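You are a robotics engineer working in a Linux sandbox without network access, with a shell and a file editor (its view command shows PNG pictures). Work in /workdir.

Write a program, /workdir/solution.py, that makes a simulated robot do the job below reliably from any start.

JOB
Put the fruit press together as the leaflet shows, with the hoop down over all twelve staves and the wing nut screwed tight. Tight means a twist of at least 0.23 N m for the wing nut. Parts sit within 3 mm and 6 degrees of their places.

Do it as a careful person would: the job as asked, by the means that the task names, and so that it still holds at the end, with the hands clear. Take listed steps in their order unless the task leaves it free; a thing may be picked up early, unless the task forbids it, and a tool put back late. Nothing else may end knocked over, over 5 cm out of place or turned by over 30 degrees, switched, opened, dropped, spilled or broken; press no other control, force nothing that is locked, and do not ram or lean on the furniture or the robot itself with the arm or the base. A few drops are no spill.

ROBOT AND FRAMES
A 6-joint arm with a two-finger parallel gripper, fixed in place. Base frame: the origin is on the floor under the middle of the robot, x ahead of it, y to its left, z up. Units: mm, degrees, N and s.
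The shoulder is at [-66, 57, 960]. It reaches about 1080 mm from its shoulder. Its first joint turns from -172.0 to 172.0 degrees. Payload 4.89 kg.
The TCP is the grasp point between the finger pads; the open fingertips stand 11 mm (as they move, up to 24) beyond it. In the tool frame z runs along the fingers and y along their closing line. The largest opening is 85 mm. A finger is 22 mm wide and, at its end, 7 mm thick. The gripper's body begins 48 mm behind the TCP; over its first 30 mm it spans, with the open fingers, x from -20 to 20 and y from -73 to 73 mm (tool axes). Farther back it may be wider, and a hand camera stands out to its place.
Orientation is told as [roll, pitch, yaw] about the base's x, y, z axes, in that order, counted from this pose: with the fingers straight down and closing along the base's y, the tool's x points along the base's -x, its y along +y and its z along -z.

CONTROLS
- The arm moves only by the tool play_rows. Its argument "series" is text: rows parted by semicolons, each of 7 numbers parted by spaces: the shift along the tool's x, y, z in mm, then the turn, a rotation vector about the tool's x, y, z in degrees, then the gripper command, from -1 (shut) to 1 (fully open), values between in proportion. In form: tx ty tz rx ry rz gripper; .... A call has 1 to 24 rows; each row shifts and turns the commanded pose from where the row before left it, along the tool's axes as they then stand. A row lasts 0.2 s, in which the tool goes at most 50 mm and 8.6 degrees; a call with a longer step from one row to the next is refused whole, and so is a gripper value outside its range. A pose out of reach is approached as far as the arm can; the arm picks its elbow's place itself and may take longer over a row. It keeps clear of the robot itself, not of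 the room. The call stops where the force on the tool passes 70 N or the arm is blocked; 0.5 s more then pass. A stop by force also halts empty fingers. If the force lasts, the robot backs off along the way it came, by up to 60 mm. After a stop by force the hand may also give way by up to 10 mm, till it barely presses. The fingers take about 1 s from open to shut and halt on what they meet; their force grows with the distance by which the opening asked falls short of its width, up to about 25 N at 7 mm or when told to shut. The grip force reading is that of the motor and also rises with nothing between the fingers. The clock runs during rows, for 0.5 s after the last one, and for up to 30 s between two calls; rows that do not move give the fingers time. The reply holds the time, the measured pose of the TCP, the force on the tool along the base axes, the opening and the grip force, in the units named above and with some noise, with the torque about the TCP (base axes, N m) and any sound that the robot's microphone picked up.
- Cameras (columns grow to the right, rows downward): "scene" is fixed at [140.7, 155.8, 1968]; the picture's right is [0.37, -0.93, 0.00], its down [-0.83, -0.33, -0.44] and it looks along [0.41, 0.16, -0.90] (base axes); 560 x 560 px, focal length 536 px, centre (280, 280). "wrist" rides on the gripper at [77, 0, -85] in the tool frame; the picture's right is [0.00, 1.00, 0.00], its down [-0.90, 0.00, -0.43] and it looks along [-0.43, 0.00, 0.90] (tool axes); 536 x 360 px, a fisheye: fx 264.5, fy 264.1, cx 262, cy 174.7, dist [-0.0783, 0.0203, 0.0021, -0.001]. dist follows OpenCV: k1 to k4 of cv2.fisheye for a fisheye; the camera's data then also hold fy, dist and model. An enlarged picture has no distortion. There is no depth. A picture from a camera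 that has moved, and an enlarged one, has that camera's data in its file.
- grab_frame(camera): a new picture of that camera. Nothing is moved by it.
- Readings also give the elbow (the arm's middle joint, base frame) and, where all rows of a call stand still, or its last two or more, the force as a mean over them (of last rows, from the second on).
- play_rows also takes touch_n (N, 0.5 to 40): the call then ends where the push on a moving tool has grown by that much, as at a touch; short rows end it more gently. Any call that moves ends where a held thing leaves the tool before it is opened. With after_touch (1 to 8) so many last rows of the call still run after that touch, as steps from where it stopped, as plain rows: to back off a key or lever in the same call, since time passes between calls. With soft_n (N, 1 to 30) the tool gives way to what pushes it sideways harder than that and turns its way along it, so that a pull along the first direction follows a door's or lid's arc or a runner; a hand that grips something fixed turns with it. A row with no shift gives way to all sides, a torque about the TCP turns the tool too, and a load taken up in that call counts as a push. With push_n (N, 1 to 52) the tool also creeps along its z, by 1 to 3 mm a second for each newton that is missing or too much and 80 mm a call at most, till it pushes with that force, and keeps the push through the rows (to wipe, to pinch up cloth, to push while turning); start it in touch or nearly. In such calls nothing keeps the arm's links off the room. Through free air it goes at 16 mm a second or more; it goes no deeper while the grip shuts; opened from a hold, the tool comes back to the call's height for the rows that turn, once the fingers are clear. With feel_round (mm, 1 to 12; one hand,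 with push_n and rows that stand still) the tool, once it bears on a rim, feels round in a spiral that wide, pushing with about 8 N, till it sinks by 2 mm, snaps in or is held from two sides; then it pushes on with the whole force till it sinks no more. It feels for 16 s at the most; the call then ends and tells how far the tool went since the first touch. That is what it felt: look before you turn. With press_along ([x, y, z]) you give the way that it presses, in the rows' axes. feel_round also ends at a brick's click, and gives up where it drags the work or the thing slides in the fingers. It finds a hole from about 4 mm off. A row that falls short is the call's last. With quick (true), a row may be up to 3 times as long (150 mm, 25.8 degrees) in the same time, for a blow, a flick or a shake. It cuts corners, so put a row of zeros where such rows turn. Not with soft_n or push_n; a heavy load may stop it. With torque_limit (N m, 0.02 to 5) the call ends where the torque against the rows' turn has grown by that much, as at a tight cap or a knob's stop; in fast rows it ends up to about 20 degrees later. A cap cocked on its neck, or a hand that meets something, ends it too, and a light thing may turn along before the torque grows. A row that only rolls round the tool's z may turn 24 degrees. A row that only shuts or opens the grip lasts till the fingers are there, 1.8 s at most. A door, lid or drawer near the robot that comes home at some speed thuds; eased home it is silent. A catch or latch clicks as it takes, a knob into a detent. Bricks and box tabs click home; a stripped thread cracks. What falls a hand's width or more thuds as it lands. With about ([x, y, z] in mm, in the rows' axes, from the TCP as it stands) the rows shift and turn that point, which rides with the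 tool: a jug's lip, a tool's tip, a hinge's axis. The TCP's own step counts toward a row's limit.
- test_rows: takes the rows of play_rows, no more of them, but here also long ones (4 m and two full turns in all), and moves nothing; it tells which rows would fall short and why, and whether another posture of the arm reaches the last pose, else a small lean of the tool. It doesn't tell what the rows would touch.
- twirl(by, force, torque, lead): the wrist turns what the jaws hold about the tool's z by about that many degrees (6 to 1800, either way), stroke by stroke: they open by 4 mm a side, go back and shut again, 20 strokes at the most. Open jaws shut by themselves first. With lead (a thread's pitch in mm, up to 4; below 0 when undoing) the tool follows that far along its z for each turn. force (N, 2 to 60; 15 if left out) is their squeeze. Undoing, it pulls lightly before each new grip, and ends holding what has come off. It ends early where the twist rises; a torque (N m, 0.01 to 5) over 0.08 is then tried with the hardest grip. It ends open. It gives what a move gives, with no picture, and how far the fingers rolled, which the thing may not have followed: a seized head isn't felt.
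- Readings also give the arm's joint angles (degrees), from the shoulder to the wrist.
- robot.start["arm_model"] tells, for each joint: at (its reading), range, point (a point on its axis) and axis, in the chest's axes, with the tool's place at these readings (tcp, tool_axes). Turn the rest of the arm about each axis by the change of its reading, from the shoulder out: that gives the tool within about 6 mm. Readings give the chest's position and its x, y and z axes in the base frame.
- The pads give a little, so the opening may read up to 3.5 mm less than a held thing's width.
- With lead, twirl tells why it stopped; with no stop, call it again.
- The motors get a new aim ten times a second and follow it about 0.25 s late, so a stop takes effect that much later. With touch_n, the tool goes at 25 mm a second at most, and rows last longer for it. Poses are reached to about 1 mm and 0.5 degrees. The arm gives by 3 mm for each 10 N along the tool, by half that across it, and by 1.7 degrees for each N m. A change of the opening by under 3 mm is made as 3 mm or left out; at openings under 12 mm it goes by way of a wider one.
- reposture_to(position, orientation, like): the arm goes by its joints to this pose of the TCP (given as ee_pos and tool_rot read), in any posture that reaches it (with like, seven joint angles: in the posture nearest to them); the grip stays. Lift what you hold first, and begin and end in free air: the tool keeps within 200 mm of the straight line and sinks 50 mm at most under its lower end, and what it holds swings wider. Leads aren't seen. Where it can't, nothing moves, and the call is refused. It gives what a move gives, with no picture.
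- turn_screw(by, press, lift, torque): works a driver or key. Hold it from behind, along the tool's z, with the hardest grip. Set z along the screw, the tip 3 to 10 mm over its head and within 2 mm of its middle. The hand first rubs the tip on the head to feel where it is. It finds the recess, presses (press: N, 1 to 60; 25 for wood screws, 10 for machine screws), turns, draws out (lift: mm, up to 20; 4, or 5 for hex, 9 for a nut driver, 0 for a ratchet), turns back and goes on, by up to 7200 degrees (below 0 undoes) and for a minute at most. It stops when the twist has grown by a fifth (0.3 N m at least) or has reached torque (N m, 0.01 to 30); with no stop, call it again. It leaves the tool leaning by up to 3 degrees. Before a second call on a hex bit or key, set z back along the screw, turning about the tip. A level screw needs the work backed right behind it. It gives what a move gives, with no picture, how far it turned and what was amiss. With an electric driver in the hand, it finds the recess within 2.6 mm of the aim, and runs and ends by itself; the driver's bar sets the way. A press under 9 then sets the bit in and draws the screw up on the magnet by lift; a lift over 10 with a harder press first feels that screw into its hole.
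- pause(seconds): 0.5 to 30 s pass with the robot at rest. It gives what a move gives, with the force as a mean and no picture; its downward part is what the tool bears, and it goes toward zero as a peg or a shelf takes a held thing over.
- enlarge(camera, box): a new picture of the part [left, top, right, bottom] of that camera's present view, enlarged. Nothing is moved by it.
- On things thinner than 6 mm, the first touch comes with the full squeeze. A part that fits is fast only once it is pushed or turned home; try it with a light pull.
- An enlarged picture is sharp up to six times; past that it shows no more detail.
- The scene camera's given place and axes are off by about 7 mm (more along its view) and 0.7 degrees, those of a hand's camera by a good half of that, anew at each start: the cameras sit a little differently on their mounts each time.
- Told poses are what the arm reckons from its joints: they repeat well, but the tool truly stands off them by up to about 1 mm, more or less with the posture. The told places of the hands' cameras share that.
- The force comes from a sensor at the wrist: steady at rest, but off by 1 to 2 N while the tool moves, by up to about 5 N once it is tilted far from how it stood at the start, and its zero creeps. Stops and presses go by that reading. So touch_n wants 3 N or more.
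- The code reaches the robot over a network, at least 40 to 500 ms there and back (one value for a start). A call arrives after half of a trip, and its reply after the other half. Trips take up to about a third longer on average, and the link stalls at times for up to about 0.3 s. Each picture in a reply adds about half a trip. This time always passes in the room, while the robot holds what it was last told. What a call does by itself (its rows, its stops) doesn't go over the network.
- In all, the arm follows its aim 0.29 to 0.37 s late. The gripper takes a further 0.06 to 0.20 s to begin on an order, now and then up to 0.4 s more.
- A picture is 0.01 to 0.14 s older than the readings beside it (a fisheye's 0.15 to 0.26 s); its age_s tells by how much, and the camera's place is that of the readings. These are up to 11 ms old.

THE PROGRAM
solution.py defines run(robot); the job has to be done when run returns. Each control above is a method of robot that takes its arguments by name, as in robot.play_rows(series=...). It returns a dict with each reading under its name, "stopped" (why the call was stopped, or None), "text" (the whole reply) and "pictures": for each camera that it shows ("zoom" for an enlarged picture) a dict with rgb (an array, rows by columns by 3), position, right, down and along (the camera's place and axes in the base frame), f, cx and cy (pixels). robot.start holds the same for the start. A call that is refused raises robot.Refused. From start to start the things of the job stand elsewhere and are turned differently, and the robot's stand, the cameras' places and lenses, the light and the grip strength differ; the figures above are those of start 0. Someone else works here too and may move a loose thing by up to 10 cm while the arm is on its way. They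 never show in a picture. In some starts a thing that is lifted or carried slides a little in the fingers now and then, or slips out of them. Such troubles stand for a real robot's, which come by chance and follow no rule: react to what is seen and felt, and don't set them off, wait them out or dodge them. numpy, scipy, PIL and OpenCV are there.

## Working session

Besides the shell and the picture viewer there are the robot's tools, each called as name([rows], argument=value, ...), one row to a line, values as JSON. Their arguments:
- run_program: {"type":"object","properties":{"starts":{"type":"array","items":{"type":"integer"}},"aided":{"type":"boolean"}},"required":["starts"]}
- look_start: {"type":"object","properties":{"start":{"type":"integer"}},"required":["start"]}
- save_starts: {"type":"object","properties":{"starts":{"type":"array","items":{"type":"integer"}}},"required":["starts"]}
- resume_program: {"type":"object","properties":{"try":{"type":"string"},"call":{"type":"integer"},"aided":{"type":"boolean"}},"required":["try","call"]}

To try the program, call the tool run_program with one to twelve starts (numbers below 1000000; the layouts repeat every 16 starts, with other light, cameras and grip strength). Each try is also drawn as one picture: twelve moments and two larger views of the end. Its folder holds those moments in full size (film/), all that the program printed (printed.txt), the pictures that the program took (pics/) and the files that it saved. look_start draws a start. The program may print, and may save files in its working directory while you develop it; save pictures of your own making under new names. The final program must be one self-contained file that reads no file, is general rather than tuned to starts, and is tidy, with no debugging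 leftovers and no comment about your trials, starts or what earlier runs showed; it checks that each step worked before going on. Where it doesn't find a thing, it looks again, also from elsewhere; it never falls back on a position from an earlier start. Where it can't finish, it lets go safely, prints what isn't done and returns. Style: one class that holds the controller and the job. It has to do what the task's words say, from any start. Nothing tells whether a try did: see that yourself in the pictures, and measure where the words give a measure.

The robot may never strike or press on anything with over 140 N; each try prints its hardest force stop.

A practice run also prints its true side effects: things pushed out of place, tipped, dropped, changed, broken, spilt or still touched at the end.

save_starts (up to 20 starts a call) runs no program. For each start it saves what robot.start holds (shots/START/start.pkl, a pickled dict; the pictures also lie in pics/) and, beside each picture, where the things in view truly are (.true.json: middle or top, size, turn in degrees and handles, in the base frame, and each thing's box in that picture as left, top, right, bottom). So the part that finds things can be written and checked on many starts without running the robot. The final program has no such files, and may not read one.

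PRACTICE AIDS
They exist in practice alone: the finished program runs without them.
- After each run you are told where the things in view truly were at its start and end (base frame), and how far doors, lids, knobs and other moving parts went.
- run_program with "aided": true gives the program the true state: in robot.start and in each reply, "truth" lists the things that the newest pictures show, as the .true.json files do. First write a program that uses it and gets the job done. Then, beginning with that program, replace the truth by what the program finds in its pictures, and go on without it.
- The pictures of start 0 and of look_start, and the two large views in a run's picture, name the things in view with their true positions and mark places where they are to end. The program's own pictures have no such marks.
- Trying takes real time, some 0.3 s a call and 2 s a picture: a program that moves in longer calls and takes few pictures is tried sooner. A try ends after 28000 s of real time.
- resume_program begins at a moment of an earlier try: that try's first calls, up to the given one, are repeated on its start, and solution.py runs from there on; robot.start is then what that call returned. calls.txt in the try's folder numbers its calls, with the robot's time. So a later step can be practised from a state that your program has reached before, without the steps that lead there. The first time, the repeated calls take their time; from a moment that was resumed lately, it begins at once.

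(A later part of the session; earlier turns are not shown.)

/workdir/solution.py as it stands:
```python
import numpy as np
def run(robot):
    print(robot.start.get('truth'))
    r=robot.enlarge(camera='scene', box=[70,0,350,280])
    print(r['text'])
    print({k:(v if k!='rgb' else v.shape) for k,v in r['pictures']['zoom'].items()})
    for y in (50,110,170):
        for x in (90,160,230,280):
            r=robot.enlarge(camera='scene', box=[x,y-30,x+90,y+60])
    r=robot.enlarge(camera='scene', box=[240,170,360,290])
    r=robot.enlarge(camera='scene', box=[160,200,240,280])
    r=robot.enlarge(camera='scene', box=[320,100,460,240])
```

View /workdir/runs/002_start11/pics/001_zoom.png

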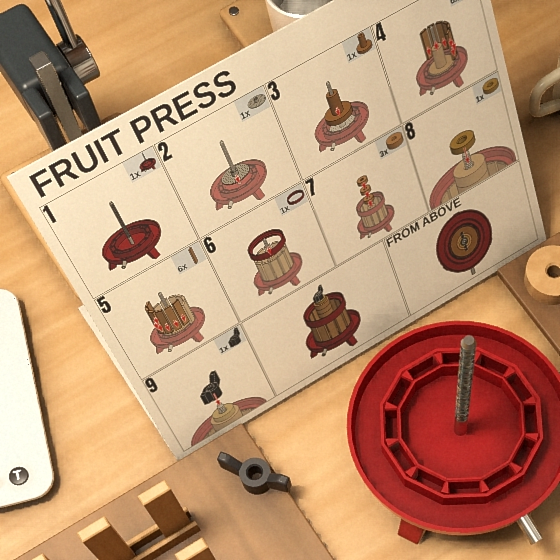

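View /workdir/work/l0.png

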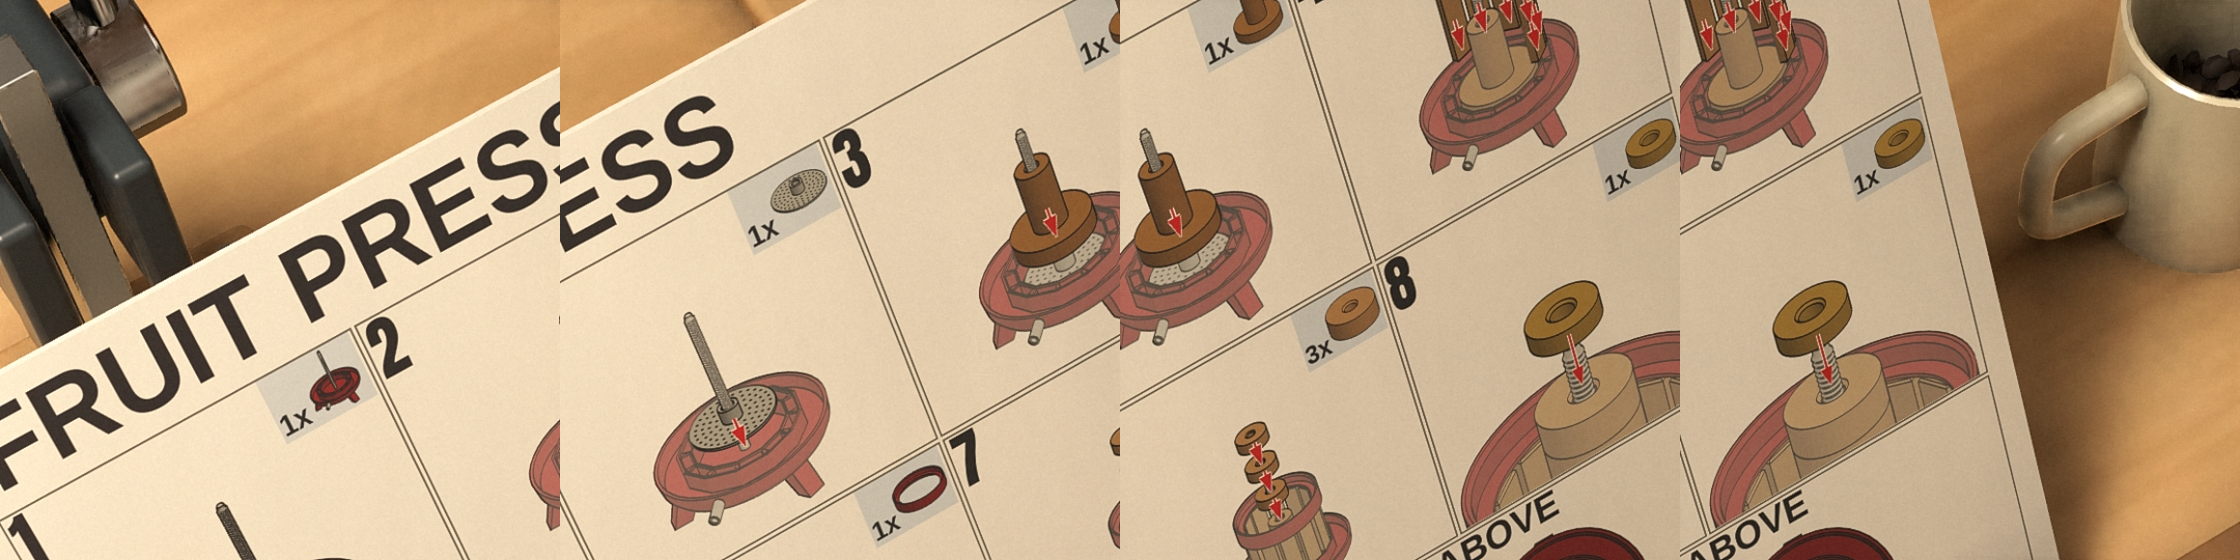

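View /workdir/work/l1.png

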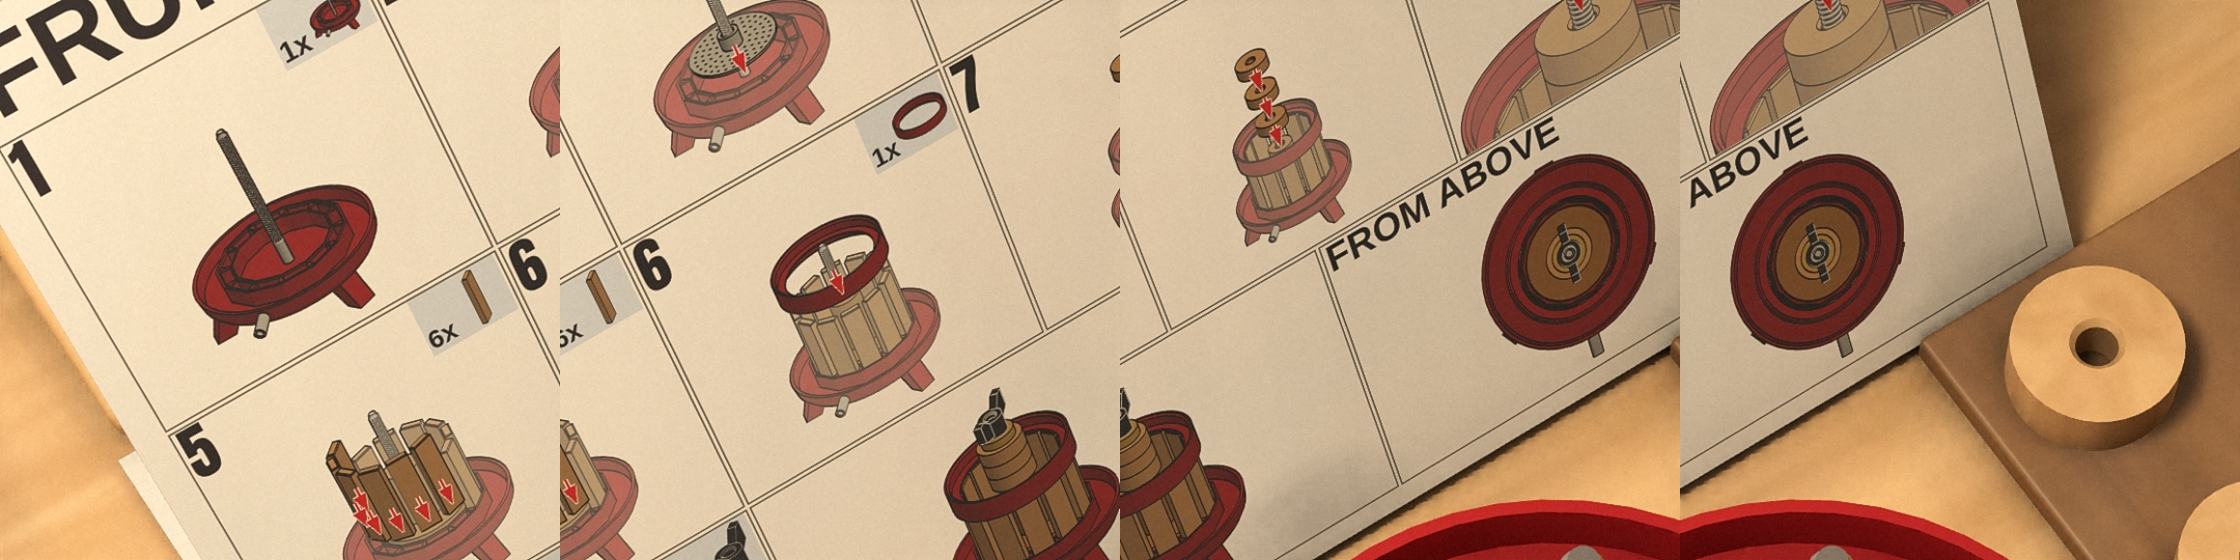

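View /workdir/work/l2.png

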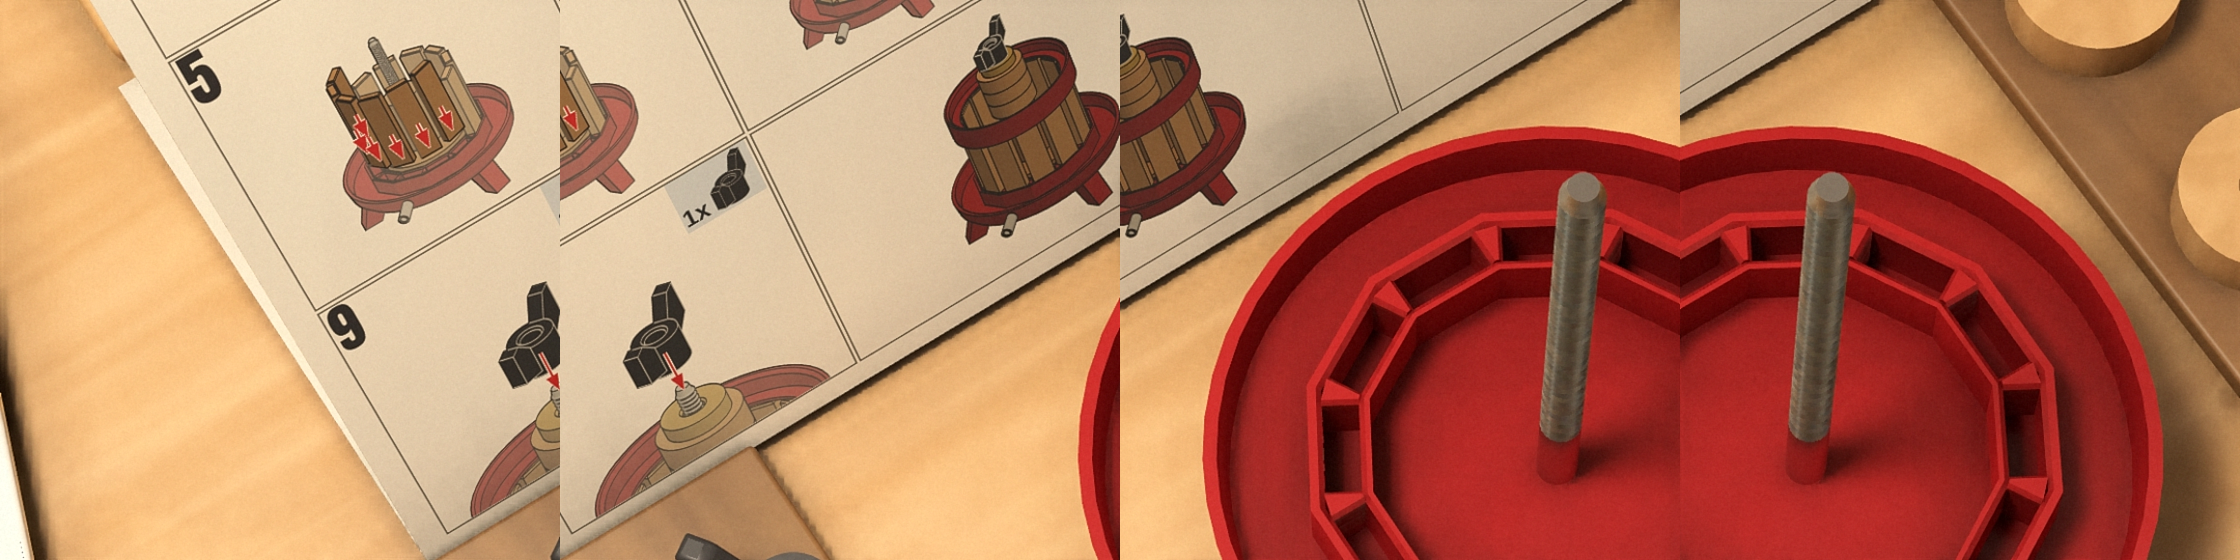

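```bash
cd /workdir && python3 -c "
from PIL import Image
import glob
fs=sorted(glob.glob('runs/002_start11/pics/*zoom*.png'))
im=Image.new('RGB',(560*3,560))
for i in range(3):
    im.paste(Image.open(fs[13+i]),(i*560,0))
im.save(f'work/l3.png')
"
```

```text
(no output)
```

View /workdir/work/l3.png

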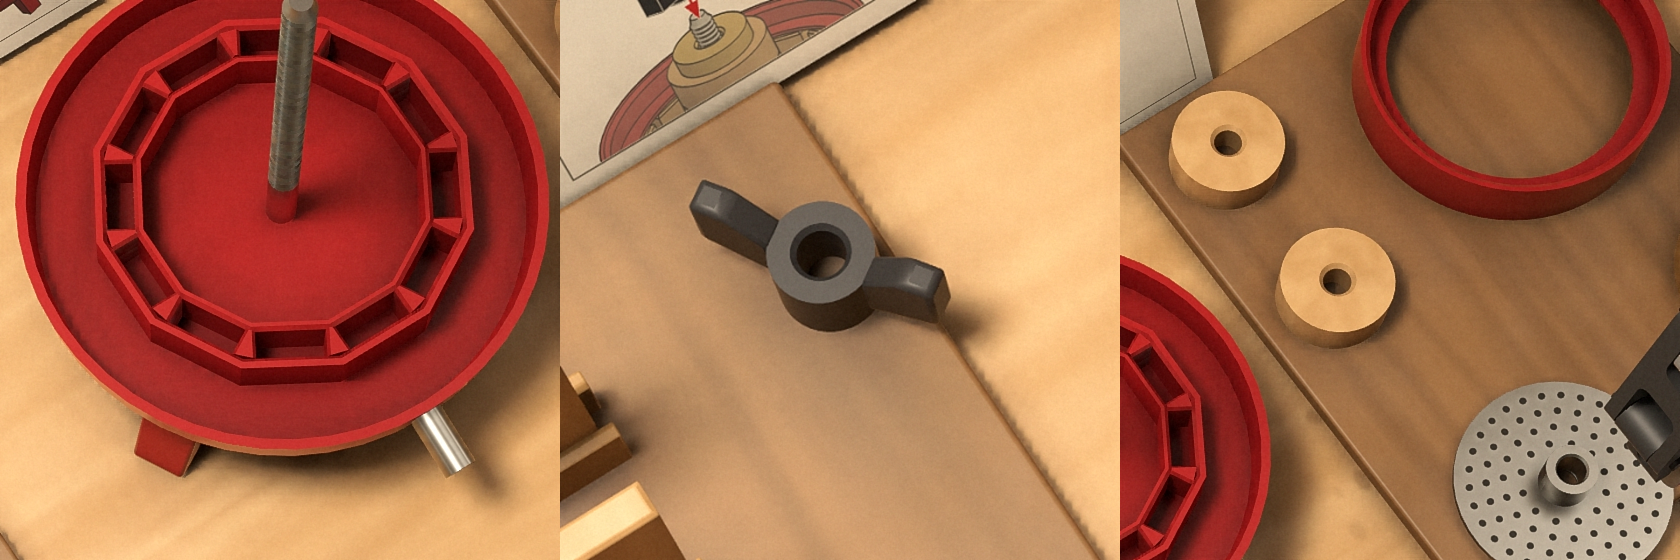

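View /workdir/runs/002_start11/film.png

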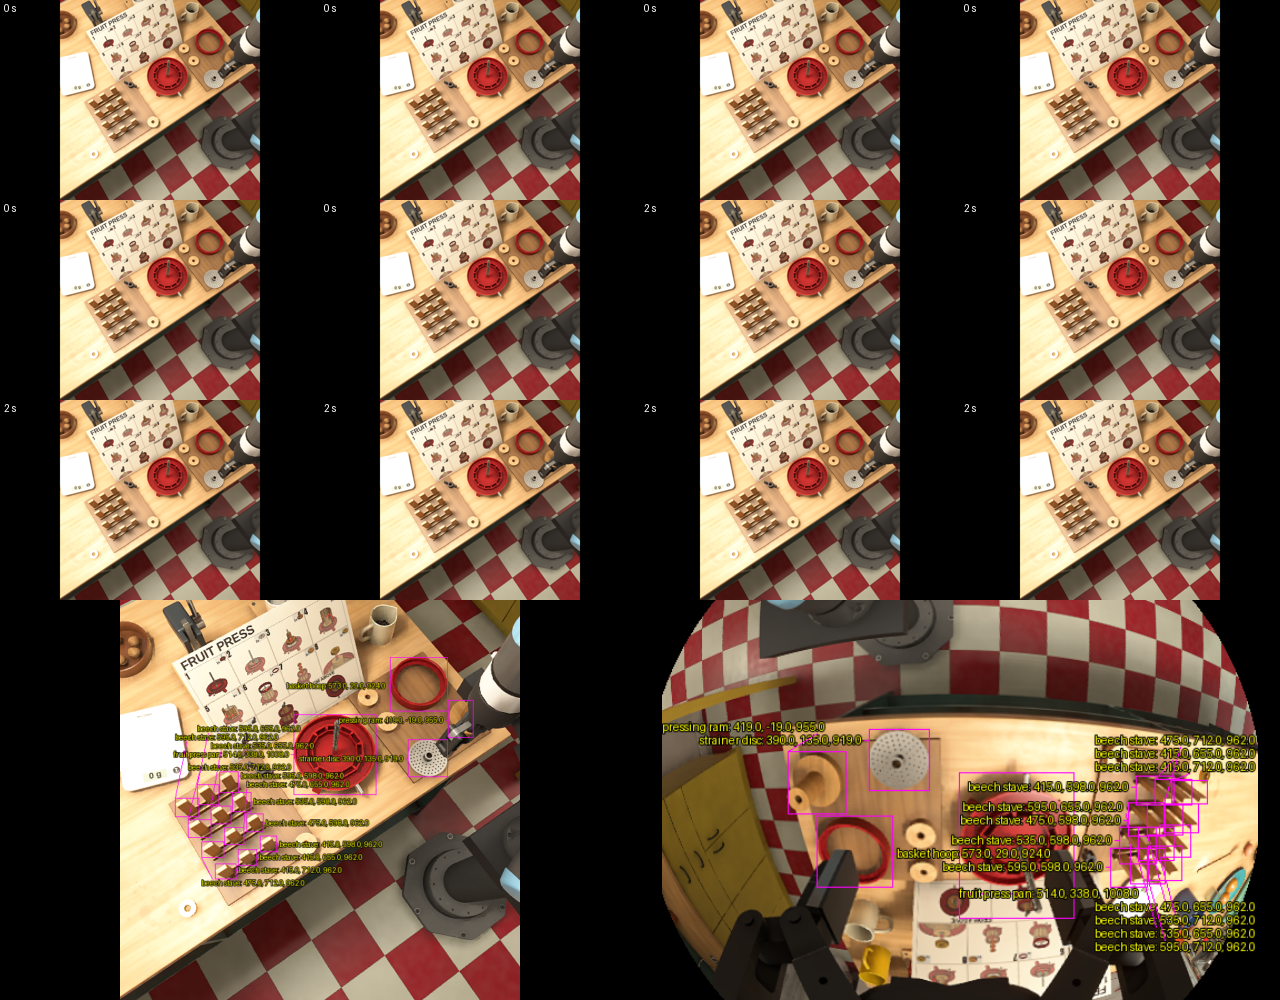

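```bash
cd /workdir
cat > work/base.py <<'EOF'
import numpy as np, time, pickle
from scipy.spatial.transform import Rotation as Rot
R0=np.diag([-1.,1.,-1.])
def rpy2R(a): return Rot.from_euler('xyz',a,degrees=True).as_matrix()@R0
def R2rpy(R): return Rot.from_matrix(R@R0).as_euler('xyz',degrees=True)
def orient(yaw,tilt=0.):
    return Rot.from_euler('z',yaw,degrees=True).as_matrix()@Rot.from_euler('y',tilt,degrees=True).as_matrix()@R0
class B:
    def __init__(s,robot):
        s.r=robot; s.g=1.; s.take(robot.start); s.log=[]
    def take(s,r):
        s.last=r
        if 'ee_pos' in r:
            s.p=np.array(r['ee_pos'],float); s.R=rpy2R(r['tool_rot'])
        return r
    def move(s,p,R=None,g=None,step=45.,rot=8.,extra=0,**kw):
        p=np.array(p,float)
        if R is None: R=s.R
        if g is not None: s.g=g
        rv=Rot.from_matrix(s.R.T@R).as_rotvec()
        n=int(max(1,np.ceil(np.linalg.norm(p-s.p)/step),np.ceil(np.degrees(np.linalg.norm(rv))/rot)))
        rows=[]; Rc=s.R.copy(); d=(p-s.p)/n
        for i in range(n):
            rows.append([*(Rc.T@d),*np.degrees(rv/n),s.g]); Rc=Rc@Rot.from_rotvec(rv/n).as_matrix()
        rows+=[[0,0,0,0,0,0,s.g]]*extra
        for i in range(0,len(rows),24):
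            t=time.time()
            r=s.take(s.r.play_rows(series='; '.join(' '.join(f'{v:.3f}' for v in row) for row in rows[i:i+24]),**kw))
            print('move',np.round(p,1),np.round(R2rpy(R),1),'->',r['ee_pos'],r['tool_rot'],'F',r['force'],'w',r['gripper_width'],r['gripper_force'],'j',r['joint angles'],r['stopped'],'t',r['time'],list(r.get('pictures',{})),f'{time.time()-t:.1f}s')
        return r
    def shot(s,cam='wrist',box=None,tag=''):
        t=time.time()
        r=s.r.grab_frame(camera=cam) if box is None else s.r.enlarge(camera=cam,box=[int(b) for b in box])
        pic=r['pictures'][cam if box is None else 'zoom']
        print('shot',len(s.log),tag,box,pic['rgb'].shape,{k:np.round(v,3).tolist() for k,v in pic.items() if k!='rgb' and k!='model'},f'{time.time()-t:.1f}s')
        s.log.append(dict(pic=pic,p=s.p.copy(),R=s.R.copy(),tag=tag,w=s.last.get('gripper_width')))
        return pic
    def save(s): pickle.dump(s.log,open('log.pkl','wb'))
EOF
cat work/base.py > solution.py; cat >> solution.py <<'EOF'
def run(robot):
    b=B(robot)
    T={t['name']:np.array(t['centre']) for t in robot.start['truth']}
    pan=T['fruit press pan']
    r=b.move([b.p[0],b.p[1],1270],orient(0))
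    print(r['text']); print(r.keys())
    b.move([pan[0]+20,pan[1],1200],orient(0))
    b.shot(); b.shot(box=[162,0,362,200])
    b.shot(box=[0,0,536,360])
    b.move([pan[0],pan[1]-20,1170],orient(-90))
    b.shot(); b.shot(box=[142,20,382,260])
    b.move([pan[0]-70,pan[1],1170],orient(0,-25))
    b.shot(); b.shot(box=[142,60,382,300])
    h=T['basket hoop']
    b.move([h[0]-50,h[1],1170],orient(0,0))
    b.move([h[0]-50,h[1],1020],orient(0,0))
    b.shot(); b.shot(box=[122,60,402,340])
    b.move([h[0]-50,h[1],1170],orient(0,0))
    h=T['beech stave']
    b.move([415,655,1200],orient(0,0))
    b.move([380,655,1070],orient(0,0))
    b.shot(); b.shot(box=[122,20,402,300])
    b.move([380,655,1070],orient(0,0),g=-1,extra=6)
    b.shot()
    b.save()
EOF
```

```text
(no output)
```

run_program(starts=[11], aided=true)

```text
start 11: the program ran to its end; ended at 24 s after 22 calls; force stops 0; side effects: none; picture: runs/003_start11/film.png
truly, at the start (base frame, mm): fruit press pan middle [514.0, 338.0, 1008.0], turned -91.0 degrees; beech stave middle [415.0, 712.0, 962.0], turned -90.0 degrees; beech stave middle [415.0, 655.0, 962.0], turned -90.0 degrees; beech stave middle [415.0, 598.0, 962.0], turned -90.0 degrees; beech stave middle [475.0, 712.0, 962.0], turned -90.0 degrees; beech stave middle [475.0, 655.0, 962.0], turned -90.0 degrees; beech stave middle [475.0, 598.0, 962.0], turned -90.0 degrees; beech stave middle [535.0, 712.0, 962.0], turned -90.0 degrees; beech stave middle [535.0, 655.0, 962.0], turned -90.0 degrees; beech stave middle [535.0, 598.0, 962.0], turned -90.0 degrees; beech stave middle [595.0, 712.0, 962.0], turned -90.0 degrees; beech stave middle [595.0, 655.0, 962.0], turned -90.0 degrees; beech stave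 middle [595.0, 598.0, 962.0], turned -90.0 degrees; strainer disc middle [390.0, 135.0, 919.0], turned -168.0 degrees; pressing ram middle [419.0, -19.0, 955.0], turned -7.0 degrees; basket hoop middle [573.0, 29.0, 924.0], turned -90.0 degrees
truly, at the end (base frame, mm): fruit press pan middle [514.0, 338.0, 1008.0], turned -91.0 degrees; beech stave middle [415.0, 712.0, 962.0], turned -90.0 degrees; beech stave middle [415.0, 655.0, 962.0], turned -90.0 degrees; beech stave middle [415.0, 598.0, 962.0], turned -90.0 degrees; beech stave middle [475.0, 712.0, 962.0], turned -90.0 degrees; beech stave middle [475.0, 655.0, 962.0], turned -90.0 degrees; beech stave middle [475.0, 598.0, 962.0], turned -90.0 degrees; beech stave middle [535.0, 712.0, 962.0], turned -90.0 degrees; beech stave middle [535.0, 655.0, 962.0], turned -90.0 degrees; beech stave middle [535.0, 598.0, 962.0], turned -90.0 degrees; beech stave middle [595.0, 712.0, 962.0], turned -90.0 degrees; beech stave middle [595.0, 655.0, 962.0], turned -90.0 degrees; beech stave middle [595.0, 598.0, 962.0], turned -90.0 degrees; strainer disc middle [390.0, 135.0, 919.0], turned -168.0 degrees; pressing ram middle [419.0, -19.0, 955.0], turned -7.0 degrees; basket hoop middle [573.0, 29.0, 924.0], turned -90.0 degrees
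38.8, 337.9, 1213.3], 'right': [0.006, 1.0, 0.006], 'down': [0.635, -0.009, 0.772], 'along': [0.772, -0.001, -0.635], 'f': 481.5, 'cx': 267.8, 'cy': 253.5, 'age_s': 0.167} 0.5s
move [ 523.   29. 1170.] [0. 0. 0.] -> [523.7, 28.9, 1170.1] [-0.1, 0.3, 0.3] F [-0.3, 1.2, -0.2] w 85.2 0.1 j [-13.1, -6.0, 0.0, 91.6, 85.3, 90.2, -13.4] None t 12.5 [] 1.3s
move [ 523.   29. 1020.] [0. 0. 0.] -> [523.5, 29.2, 1020.1] [0.0, -0.1, -0.2] F [-0.2, 0.7, 0.2] w 85.2 0.0 j [-13.2, -3.8, 0.0, 112.0, 108.3, 90.0, -13.0] None t 14.0 [] 0.9s
shot 7  None (360, 536, 3) {'position': [446.9, 29.7, 1103.6], 'right': [0.005, 1.0, 0.002], 'down': [0.902, -0.005, 0.432], 'along': [0.432, -0.001, -0.902], 'f': 264.5, 'cx': 262.0, 'cy': 174.7, 'fy': 264.1, 'dist': [-0.078, 0.02, 0.002, -0.001], 'age_s': 0.168} 0.5s
shot 8  [122, 60, 402, 340] (536, 536, 3) {'position': [446.8, 29.8, 1103.6], 'right': [0.005, 1.0, 0.001], 'down': [0.902, -0.005, 0.432], 'along': [0.432, -0.001, -0.902], 'f': 357.5, 'cx': 267.8, 'cy': 206.7, 'age_s': 0.168} 0.5s
move [ 523.   29. 1170.] [0. 0. 0.] -> [522.7, 28.9, 1170.3] [-0.1, -0.3, -0.2] F [-0.1, 0.5, -1.0] w 85.2 0.1 j [-13.2, -6.5, 0.0, 92.2, 86.0, 90.0, -13.0] None t 15.7 [] 0.8s
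move [ 415.  655. 1200.] [0. 0. 0.] -> [413.0, 654.4, 1201.1] [0.1, 0.4, 0.2] F [0.1, 0.4, 0.0] w 85.2 0.0 j [51.1, 39.9, 0.0, 26.5, 66.2, 89.7, 50.9] None t 19.6 [] 2.1s
move [ 380.  655. 1070.] [0. 0. 0.] -> [379.8, 654.3, 1071.0] [0.0, -0.1, 0.3] F [0.2, 0.8, 0.4] w 85.2 0.1 j [53.4, 31.7, 0.0, 59.6, 91.4, 90.0, 53.1] None t 21.1 [] 1.0s
shot 9  None (360, 536, 3) {'position': [303.3, 653.9, 1154.3], 'right': [-0.003, 1.0, 0.002], 'down': [0.902, 0.002, 0.431], 'along': [0.431, 0.003, -0.902], 'f': 264.5, 'cx': 262.0, 'cy': 174.7, 'fy': 264.1, 'dist': [-0.078, 0.02, 0.002, -0.001], 'age_s': 0.182} 0.5s
shot 10  [122, 20, 402, 300] (536, 536, 3) {'position': [303.2, 653.9, 1154.3], 'right': [-0.003, 1.0, 0.002], 'down': [0.902, 0.002, 0.431], 'along': [0.431, 0.004, -0.902], 'f': 369.0, 'cx': 267.8, 'cy': 304.3, 'age_s': 0.168} 0.5s
move [ 380.  655. 1070.] [0. 0. 0.] -> [380.3, 655.2, 1069.3] [0.0, 0.0, -0.2] F [-0.6, 0.6, -0.1] w 0.0 33.5 j [53.4, 31.9, 0.0, 59.4, 91.4, 90.0, 53.6] None t 23.5 [] 1.4s
shot 11  None (360, 536, 3) {'position': [304.0, 655.7, 1152.9], 'right': [0.005, 1.0, 0.002], 'down': [0.903, -0.006, 0.43], 'along': [0.43, -0.001, -0.903], 'f': 264.5, 'cx': 262.0, 'cy': 174.7, 'fy': 264.1, 'dist': [-0.078, 0.02, 0.002, -0.001], 'age_s': 0.166} 0.8s
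```

```bash
cd /workdir && d=$(ls -d runs/* | tail -1); ls $d $d/pics; cat $d/printed.txt
```

```text
runs/003_start11:
calls.txt
film
film.png
log.pkl
pics
printed.txt
solution.py

runs/003_start11/pics:
000_scene.json
000_scene.png
000_wrist.json
000_wrist.png
003_wrist.json
003_wrist.png
004_zoom.json
004_zoom.png
005_zoom.json
005_zoom.png
008_wrist.json
008_wrist.png
009_zoom.json
009_zoom.png
011_wrist.json
011_wrist.png
012_zoom.json
012_zoom.png
016_wrist.json
016_wrist.png
017_zoom.json
017_zoom.png
022_wrist.json
022_wrist.png
023_zoom.json
023_zoom.png
025_wrist.json
025_wrist.png
move [ 316.9  224.4 1270. ] [0. 0. 0.] -> [317.0, 224.6, 1270.0] [-0.1, 0.0, 0.0] F [0.0, 0.8, 0.5] w 85.2 0.0 j [18.1, -20.2, 0.0, 87.2, 67.0, 90.1, 18.2] None t 0.9 [] 0.5s
time: 0.9
ee_pos: [317.0, 224.6, 1270.0]
tool_rot: [-0.1, 0.0, 0.0]
force: [0.0, 0.8, 0.5]
moment: [-0.13, 0.01, 0.01]
gripper_width: 85.2
gripper_force: 0.0
joint angles: [18.1, -20.2, 0.0, 87.2, 67.0, 90.1, 18.2]
elbow: [-82.0, -39.1, 1359.2]
joints allow a turn about the tool's z of: [150.0, -190.0]
chest position: [0.0, 0.1, 959.9]
chest axes: [[1.0, 0.0, 0.0], [0.0, 1.0, 0.0], [0.0, 0.0, 1.0]]
dict_keys(['stopped', 'text', 'time', 'ee_pos', 'tool_rot', 'force', 'moment', 'gripper_width', 'gripper_force', 'joint angles', 'elbow', "joints allow a turn about the tool's z of", 'chest position', 'chest axes', 'truth', 'pictures'])
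move [ 534.  338. 1200.] [0. 0. 0.] -> [534.9, 338.4, 1199.8] [0.0, 0.0, 0.0] F [-0.5, 0.6, 0.2] w 85.2 0.1 j [22.2, 11.0, 0.0, 69.5, 80.4, 90.0, 22.2] None t 3.0 [] 1.1s
shot 0  None (360, 536, 3) {'position': [458.5, 338.2, 1283.7], 'right': [0.002, 1.0, 0.002], 'down': [0.903, -0.003, 0.429], 'along': [0.429, 0.001, -0.903], 'f': 264.5, 'cx': 262.0, 'cy': 174.7, 'fy': 264.1, 'dist': [-0.078, 0.02, 0.002, -0.001], 'age_s': 0.16} 0.7s
shot 1  [162, 0, 362, 200] (536, 536, 3) {'position': [458.4, 338.2, 1283.7], 'right': [0.002, 1.0, 0.002], 'down': [0.903, -0.003, 0.429], 'along': [0.429, 0.001, -0.903], 'f': 530.0, 'cx': 267.8, 'cy': 474.9, 'age_s': 0.17} 0.5s
shot 2  [0, 0, 536, 360] (536, 536, 3) {'position': [458.3, 338.1, 1283.8], 'right': [0.002, 1.0, 0.002], 'down': [0.903, -0.003, 0.43], 'along': [0.43, 0.001, -0.903], 'f': 125.0, 'cx': 267.8, 'cy': 267.8, 'age_s': 0.179} 0.5s
move [ 514.  318. 1170.] [  0.   0. -90.] -> [513.2, 317.9, 1170.7] [0.1, 0.0, -90.0] F [0.1, 1.1, 0.1] w 85.2 0.1 j [21.0, 6.2, 0.0, 79.4, 85.7, 90.0, 111.0] None t 6.4 [] 1.6s
shot 3  None (360, 536, 3) {'position': [513.3, 394.5, 1254.6], 'right': [1.0, -0.001, 0.0], 'down': [-0.001, -0.904, 0.428], 'along': [-0.0, -0.428, -0.904], 'f': 264.5, 'cx': 262.0, 'cy': 174.7, 'fy': 264.1, 'dist': [-0.078, 0.02, 0.002, -0.001], 'age_s': 0.159} 0.7s
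shot 4  [142, 20, 382, 260] (536, 536, 3) {'position': [513.3, 394.5, 1254.6], 'right': [1.0, -0.0, 0.0], 'down': [-0.0, -0.904, 0.428], 'along': [-0.0, -0.428, -0.904], 'f': 450.4, 'cx': 267.8, 'cy': 357.1, 'age_s': 0.158} 0.4s
move [ 444.  338. 1170.] [  0. -25.   0.] -> [443.8, 337.6, 1170.3] [0.3, -25.2, -0.3] F [-0.7, 2.5, -0.4] w 85.2 0.0 j [32.4, -8.9, 0.0, 103.0, 115.7, 103.1, 30.2] None t 9.8 [] 1.6s
shot 5  None (360, 536, 3) {'position': [338.8, 337.9, 1213.3], 'right': [0.006, 1.0, 0.006], 'down': [0.635, -0.008, 0.772], 'along': [0.772, -0.0, -0.635], 'f': 264.5, 'cx': 262.0, 'cy': 174.7, 'fy': 264.1, 'dist': [-0.078, 0.02, 0.002, -0.001], 'age_s': 0.181} 0.6s
shot 6  [142, 60, 382, 300] (536, 536, 3) {'position': [338.8, 337.9, 1213.3], 'right': [0.006, 1.0, 0.006], 'down': [0.635, -0.009, 0.772], 'along': [0.772, -0.001, -0.635], 'f': 481.5, 'cx': 267.8, 'cy': 253.5, 'age_s': 0.167} 0.5s
move [ 523.   29. 1170.] [0. 0. 0.] -> [523.7, 28.9, 1170.1] [-0.1, 0.3, 0.3] F [-0.3, 1.2, -0.2] w 85.2 0.1 j [-13.1, -6.0, 0.0, 91.6, 85.3, 90.2, -13.4] None t 12.5 [] 1.3s
move [ 523.   29. 1020.] [0. 0. 0.] -> [523.5, 29.2, 1020.1] [0.0, -0.1, -0.2] F [-0.2, 0.7, 0.2] w 85.2 0.0 j [-13.2, -3.8, 0.0, 112.0, 108.3, 90.0, -13.0] None t 14.0 [] 0.9s
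shot 7  None (360, 536, 3) {'position': [446.9, 29.7, 1103.6], 'right': [0.005, 1.0, 0.002], 'down': [0.902, -0.005, 0.432], 'along': [0.432, -0.001, -0.902], 'f': 264.5, 'cx': 262.0, 'cy': 174.7, 'fy': 264.1, 'dist': [-0.078, 0.02, 0.002, -0.001], 'age_s': 0.168} 0.5s
shot 8  [122, 60, 402, 340] (536, 536, 3) {'position': [446.8, 29.8, 1103.6], 'right': [0.005, 1.0, 0.001], 'down': [0.902, -0.005, 0.432], 'along': [0.432, -0.001, -0.902], 'f': 357.5, 'cx': 267.8, 'cy': 206.7, 'age_s': 0.168} 0.5s
move [ 523.   29. 1170.] [0. 0. 0.] -> [522.7, 28.9, 1170.3] [-0.1, -0.3, -0.2] F [-0.1, 0.5, -1.0] w 85.2 0.1 j [-13.2, -6.5, 0.0, 92.2, 86.0, 90.0, -13.0] None t 15.7 [] 0.8s
move [ 415.  655. 1200.] [0. 0. 0.] -> [413.0, 654.4, 1201.1] [0.1, 0.4, 0.2] F [0.1, 0.4, 0.0] w 85.2 0.0 j [51.1, 39.9, 0.0, 26.5, 66.2, 89.7, 50.9] None t 19.6 [] 2.1s
move [ 380.  655. 1070.] [0. 0. 0.] -> [379.8, 654.3, 1071.0] [0.0, -0.1, 0.3] F [0.2, 0.8, 0.4] w 85.2 0.1 j [53.4, 31.7, 0.0, 59.6, 91.4, 90.0, 53.1] None t 21.1 [] 1.0s
shot 9  None (360, 536, 3) {'position': [303.3, 653.9, 1154.3], 'right': [-0.003, 1.0, 0.002], 'down': [0.902, 0.002, 0.431], 'along': [0.431, 0.003, -0.902], 'f': 264.5, 'cx': 262.0, 'cy': 174.7, 'fy': 264.1, 'dist': [-0.078, 0.02, 0.002, -0.001], 'age_s': 0.182} 0.5s
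shot 10  [122, 20, 402, 300] (536, 536, 3) {'position': [303.2, 653.9, 1154.3], 'right': [-0.003, 1.0, 0.002], 'down': [0.902, 0.002, 0.431], 'along': [0.431, 0.004, -0.902], 'f': 369.0, 'cx': 267.8, 'cy': 304.3, 'age_s': 0.168} 0.5s
move [ 380.  655. 1070.] [0. 0. 0.] -> [380.3, 655.2, 1069.3] [0.0, 0.0, -0.2] F [-0.6, 0.6, -0.1] w 0.0 33.5 j [53.4, 31.9, 0.0, 59.4, 91.4, 90.0, 53.6] None t 23.5 [] 1.4s
shot 11  None (360, 536, 3) {'position': [304.0, 655.7, 1152.9], 'right': [0.005, 1.0, 0.002], 'down': [0.903, -0.006, 0.43], 'along': [0.43, -0.001, -0.903], 'f': 264.5, 'cx': 262.0, 'cy': 174.7, 'fy': 264.1, 'dist': [-0.078, 0.02, 0.002, -0.001], 'age_s': 0.166} 0.8s
```

```bash
cd /workdir && cat > work/mont.py <<'EOF'
import sys
from PIL import Image
def mont(fs,out,cols=3,scale=1.0):
    ims=[Image.open(f).convert('RGB') if isinstance(f,str) else Image.fromarray(f) for f in fs]
    w=max(i.width for i in ims);h=max(i.height for i in ims)
    rows=(len(ims)+cols-1)//cols
    M=Image.new('RGB',(w*cols,h*rows))
    for k,i in enumerate(ims): M.paste(i,((k%cols)*w,(k//cols)*h))
    if scale!=1: M=M.resize((int(M.width*scale),int(M.height*scale)),Image.LANCZOS)
    M.save(out)
if __name__=='__main__':
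    mont(sys.argv[3:],'/workdir/work/v.png',int(sys.argv[1]),float(sys.argv[2]))
EOF
p=runs/003_start11/pics; python3 work/mont.py 3 1 $p/004_zoom.png $p/009_zoom.png $p/012_zoom.png $p/017_zoom.png $p/023_zoom.png $p/025_wrist.png
```

```text
(no output)
```

View /workdir/work/v.png

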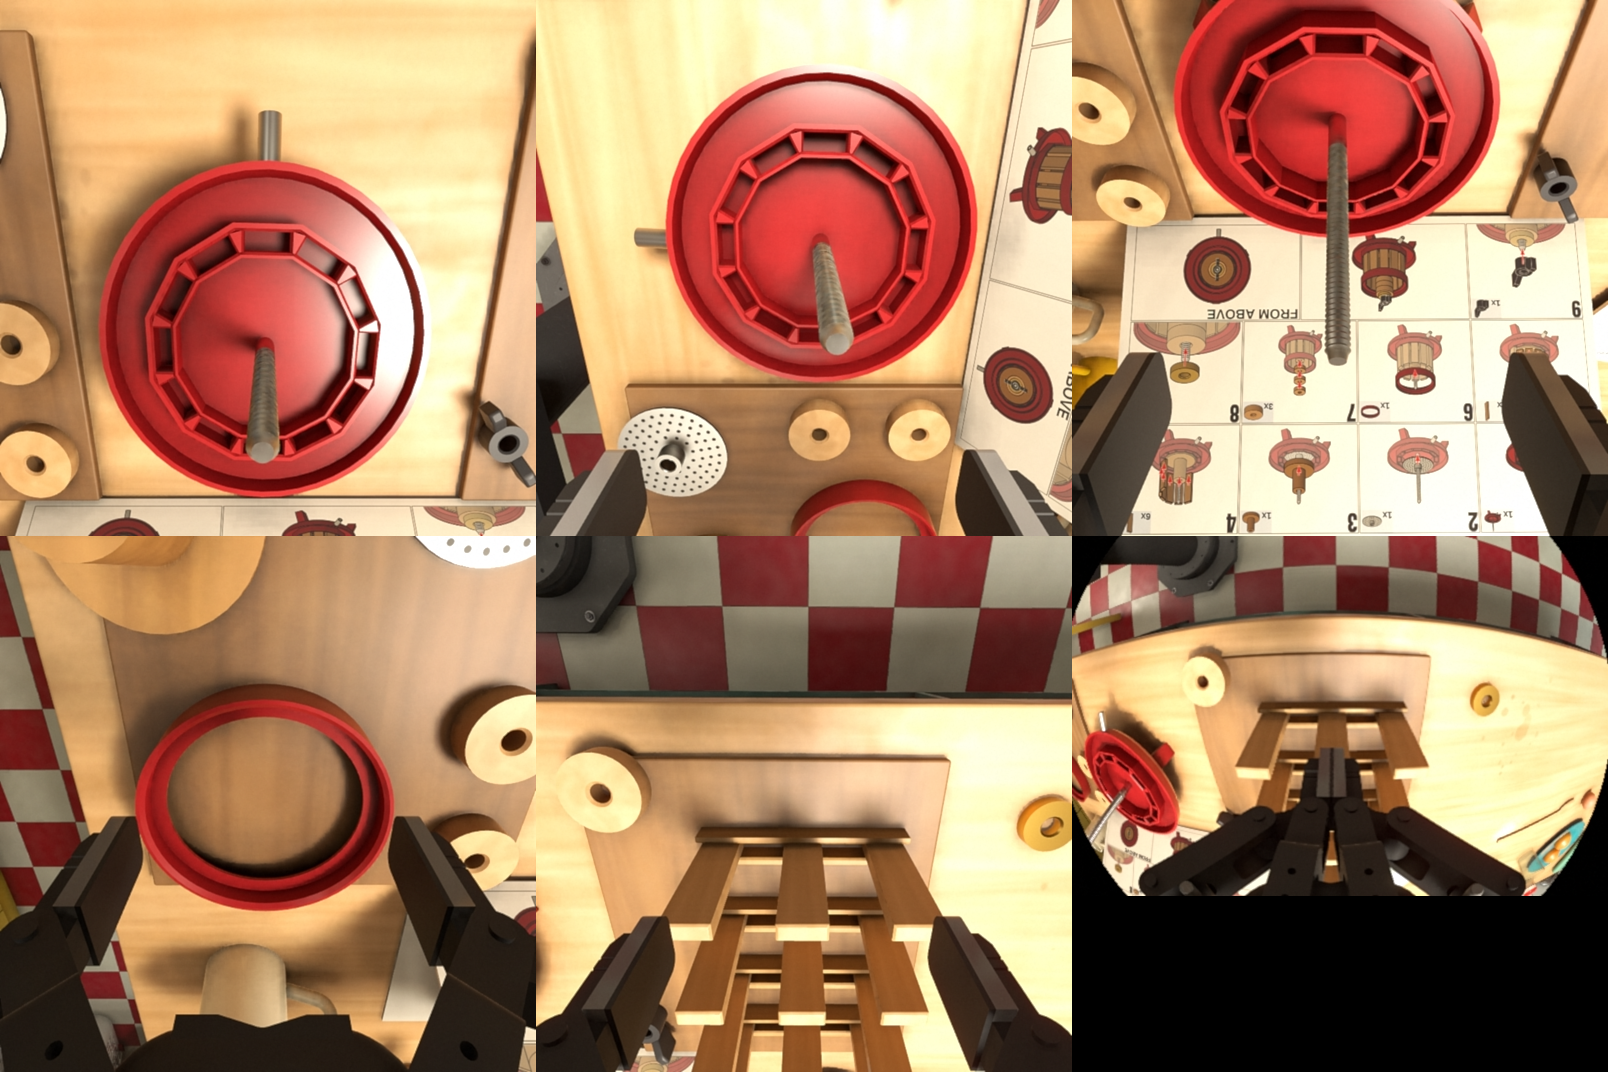

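```bash
cd /workdir && cat > work/base.py <<'EOF'
import numpy as np, time, pickle
from scipy.spatial.transform import Rotation as Rot
R0=np.diag([-1.,1.,-1.])
CAM=np.array([77.,0,-85])
def rpy2R(a): return Rot.from_euler('xyz',a,degrees=True).as_matrix()@R0
def R2rpy(R): return Rot.from_matrix(R@R0).as_euler('xyz',degrees=True)
def orient(yaw,tilt=0.):
    # tilt>0: hand leans back to the camera's side (camera low)
    return Rot.from_euler('z',yaw,degrees=True).as_matrix()@Rot.from_euler('y',-tilt,degrees=True).as_matrix()@R0
def proj(pic,P):
    d=np.atleast_2d(P)-pic['position']; x=d@pic['right']; y=d@pic['down']; z=d@pic['along']
    if pic.get('dist') is not None:
        r=np.hypot(x,y)+1e-9; th=np.arctan2(r,z); k=pic['dist']; t2=th*th
        s=th*(1+t2*(k[0]+t2*(k[1]+t2*(k[2]+t2*k[3]))))/r
        return np.c_[pic['cx']+pic['f']*x*s,pic['cy']+pic['fy']*y*s]
    return np.c_[pic['cx']+pic['f']*x/z,pic['cy']+pic['f']*y/z]
class B:
    def __init__(s,robot):
        s.r=robot; s.g=1.; s.take(robot.start); s.log=[]; s.p=s.mp.copy(); s.R=s.mR.copy(); s.lens=None
        if 'wrist' in robot.start.get('pictures',{}): s.lens=robot.start['pictures']['wrist']
    def take(s,r):
        s.last=r
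        if 'ee_pos' in r:
            s.mp=np.array(r['ee_pos'],float); s.mR=rpy2R(r['tool_rot'])
        return r
    def move(s,p,R=None,g=None,step=45.,rot=8.,extra=0,**kw):
        p=np.array(p,float)
        if R is None: R=s.R
        if g is not None: s.g=g
        rv=Rot.from_matrix(s.R.T@R).as_rotvec()
        n=int(max(1,np.ceil(np.linalg.norm(p-s.p)/step),np.ceil(np.degrees(np.linalg.norm(rv))/rot)))
        rows=[]; Rc=s.R.copy(); d=(p-s.p)/n
        for i in range(n):
            rows.append([*(Rc.T@d),*np.degrees(rv/n),s.g]); Rc=Rc@Rot.from_rotvec(rv/n).as_matrix()
        rows+=[[0,0,0,0,0,0,s.g]]*extra
        for i in range(0,len(rows),24):
            t=time.time()
            r=s.take(s.r.play_rows(series='; '.join(' '.join(f'{v:.3f}' for v in row) for row in rows[i:i+24]),**kw))
            print('move',np.round(p,1),'err',np.round(s.mp-p,1),np.round(np.degrees(Rot.from_matrix(s.mR@R.T).as_rotvec()),1),'F',r['force'],'w',r['gripper_width'],r['gripper_force'],'j',r['joint angles'],r['stopped'],'t',r['time'],f'{time.time()-t:.1f}s')
            if r['stopped']: break
        s.p=p; s.R=R
        if r['stopped']:
            print(r['text']); s.p=s.mp.copy(); s.R=s.mR.copy()
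        return r
    def shot(s,cam='wrist',box=None,tag=''):
        r=s.r.grab_frame(camera=cam) if box is None else s.r.enlarge(camera=cam,box=[int(b) for b in box])
        pic=r['pictures'][cam if box is None else 'zoom']
        s.log.append(dict(pic=pic,p=s.mp.copy(),R=s.mR.copy(),tag=tag,w=s.last.get('gripper_width'),cam=cam,box=box,truth=r.get('truth')))
        if cam=='wrist' and box is None: s.lens=pic
        return pic
    def wristcam(s):
        c=dict(s.lens); c['position']=s.mp+s.mR@CAM
        c['right']=s.mR@[0,1,0]; c['down']=s.mR@[-.9028,0,-.4301]; c['along']=s.mR@[-.4301,0,.9028]
        return c
    def zoom(s,P,rad,tag='',cam='wrist'):
        c=s.wristcam() if cam=='wrist' else s.r.start['pictures']['scene']
        u=proj(c,P)[0]; h=rad/np.linalg.norm(np.array(P)-c['position'])*c['f']
        H,W=c['rgb'].shape[:2]
        return s.shot(cam,[max(0,u[0]-h),max(0,u[1]-h),min(W,u[0]+h),min(H,u[1]+h)],tag)
    def aim(s,P,dist,yaw,tilt,off=0.):
        R=orient(yaw,tilt); a=np.radians(25.5-off)
        d=R@[-np.sin(a),0,np.cos(a)]
        return np.array(P)-dist*d-R@CAM,R
    def save(s): pickle.dump(s.log,open('log.pkl','wb'))
EOF
cat work/base.py > solution.py; cat >> solution.py <<'EOF'
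def run(robot):
    b=B(robot)
    T={t['name']:np.array(t['centre']) for t in robot.start['truth']}
    pan=T['fruit press pan'].copy(); pan[2]=950
    def go(p,R):
        b.move([*b.p[:2],1200]); b.move([*p[:2],1200],R); b.move(p,R,extra=2)
    for yaw,tilt,dist in [(0,-10,330),(-90,-10,330),(90,-10,330),(170,-10,330),(0,25,330),(-60,25,330),(60,25,330)]:
        p,R=b.aim(pan,dist,yaw,tilt,12)
        p[2]=max(p[2],1150)
        go(p,R); b.zoom(pan+[0,0,30],125,'pan'); b.zoom(pan,80,'pan'); b.zoom(pan+[0,0,150],40,'tip')
    p,R=b.aim(pan+[-60,0,0],190,0,15,10); go(p,R); b.zoom(pan+[-60,0,0],35,'sock')
    p,R=b.aim(pan+[-60,0,0],190,0,-20,5); p[0]-=30; go(p,R); b.zoom(pan+[-60,0,0],35,'sock')
    items={'strainer':(T['strainer disc'],65),'ram':(T['pressing ram'],75),'hoop':(T['basket hoop'],90)}
    for k,(P,rad) in items.items():
        for yaw,tilt in [(0,-10),(-90,-10),(-90 if k=='hoop' else 0,35),(60,25)]:
            p,R=b.aim(P,260,yaw,tilt,10); p[2]=max(p[2],1050); go(p,R); b.zoom(P,rad,k)
    b.move([*b.p[:2],1200])
    for P in ([400,300,1220],[400,600,1200],[550,550,1200],[400,0,1220]):
        b.move(P,orient(0,-10),extra=2); b.shot(tag='survey'); b.shot(box=[112,0,412,240],tag='survey')
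    b.save()
EOF
```

```text
(no output)
```

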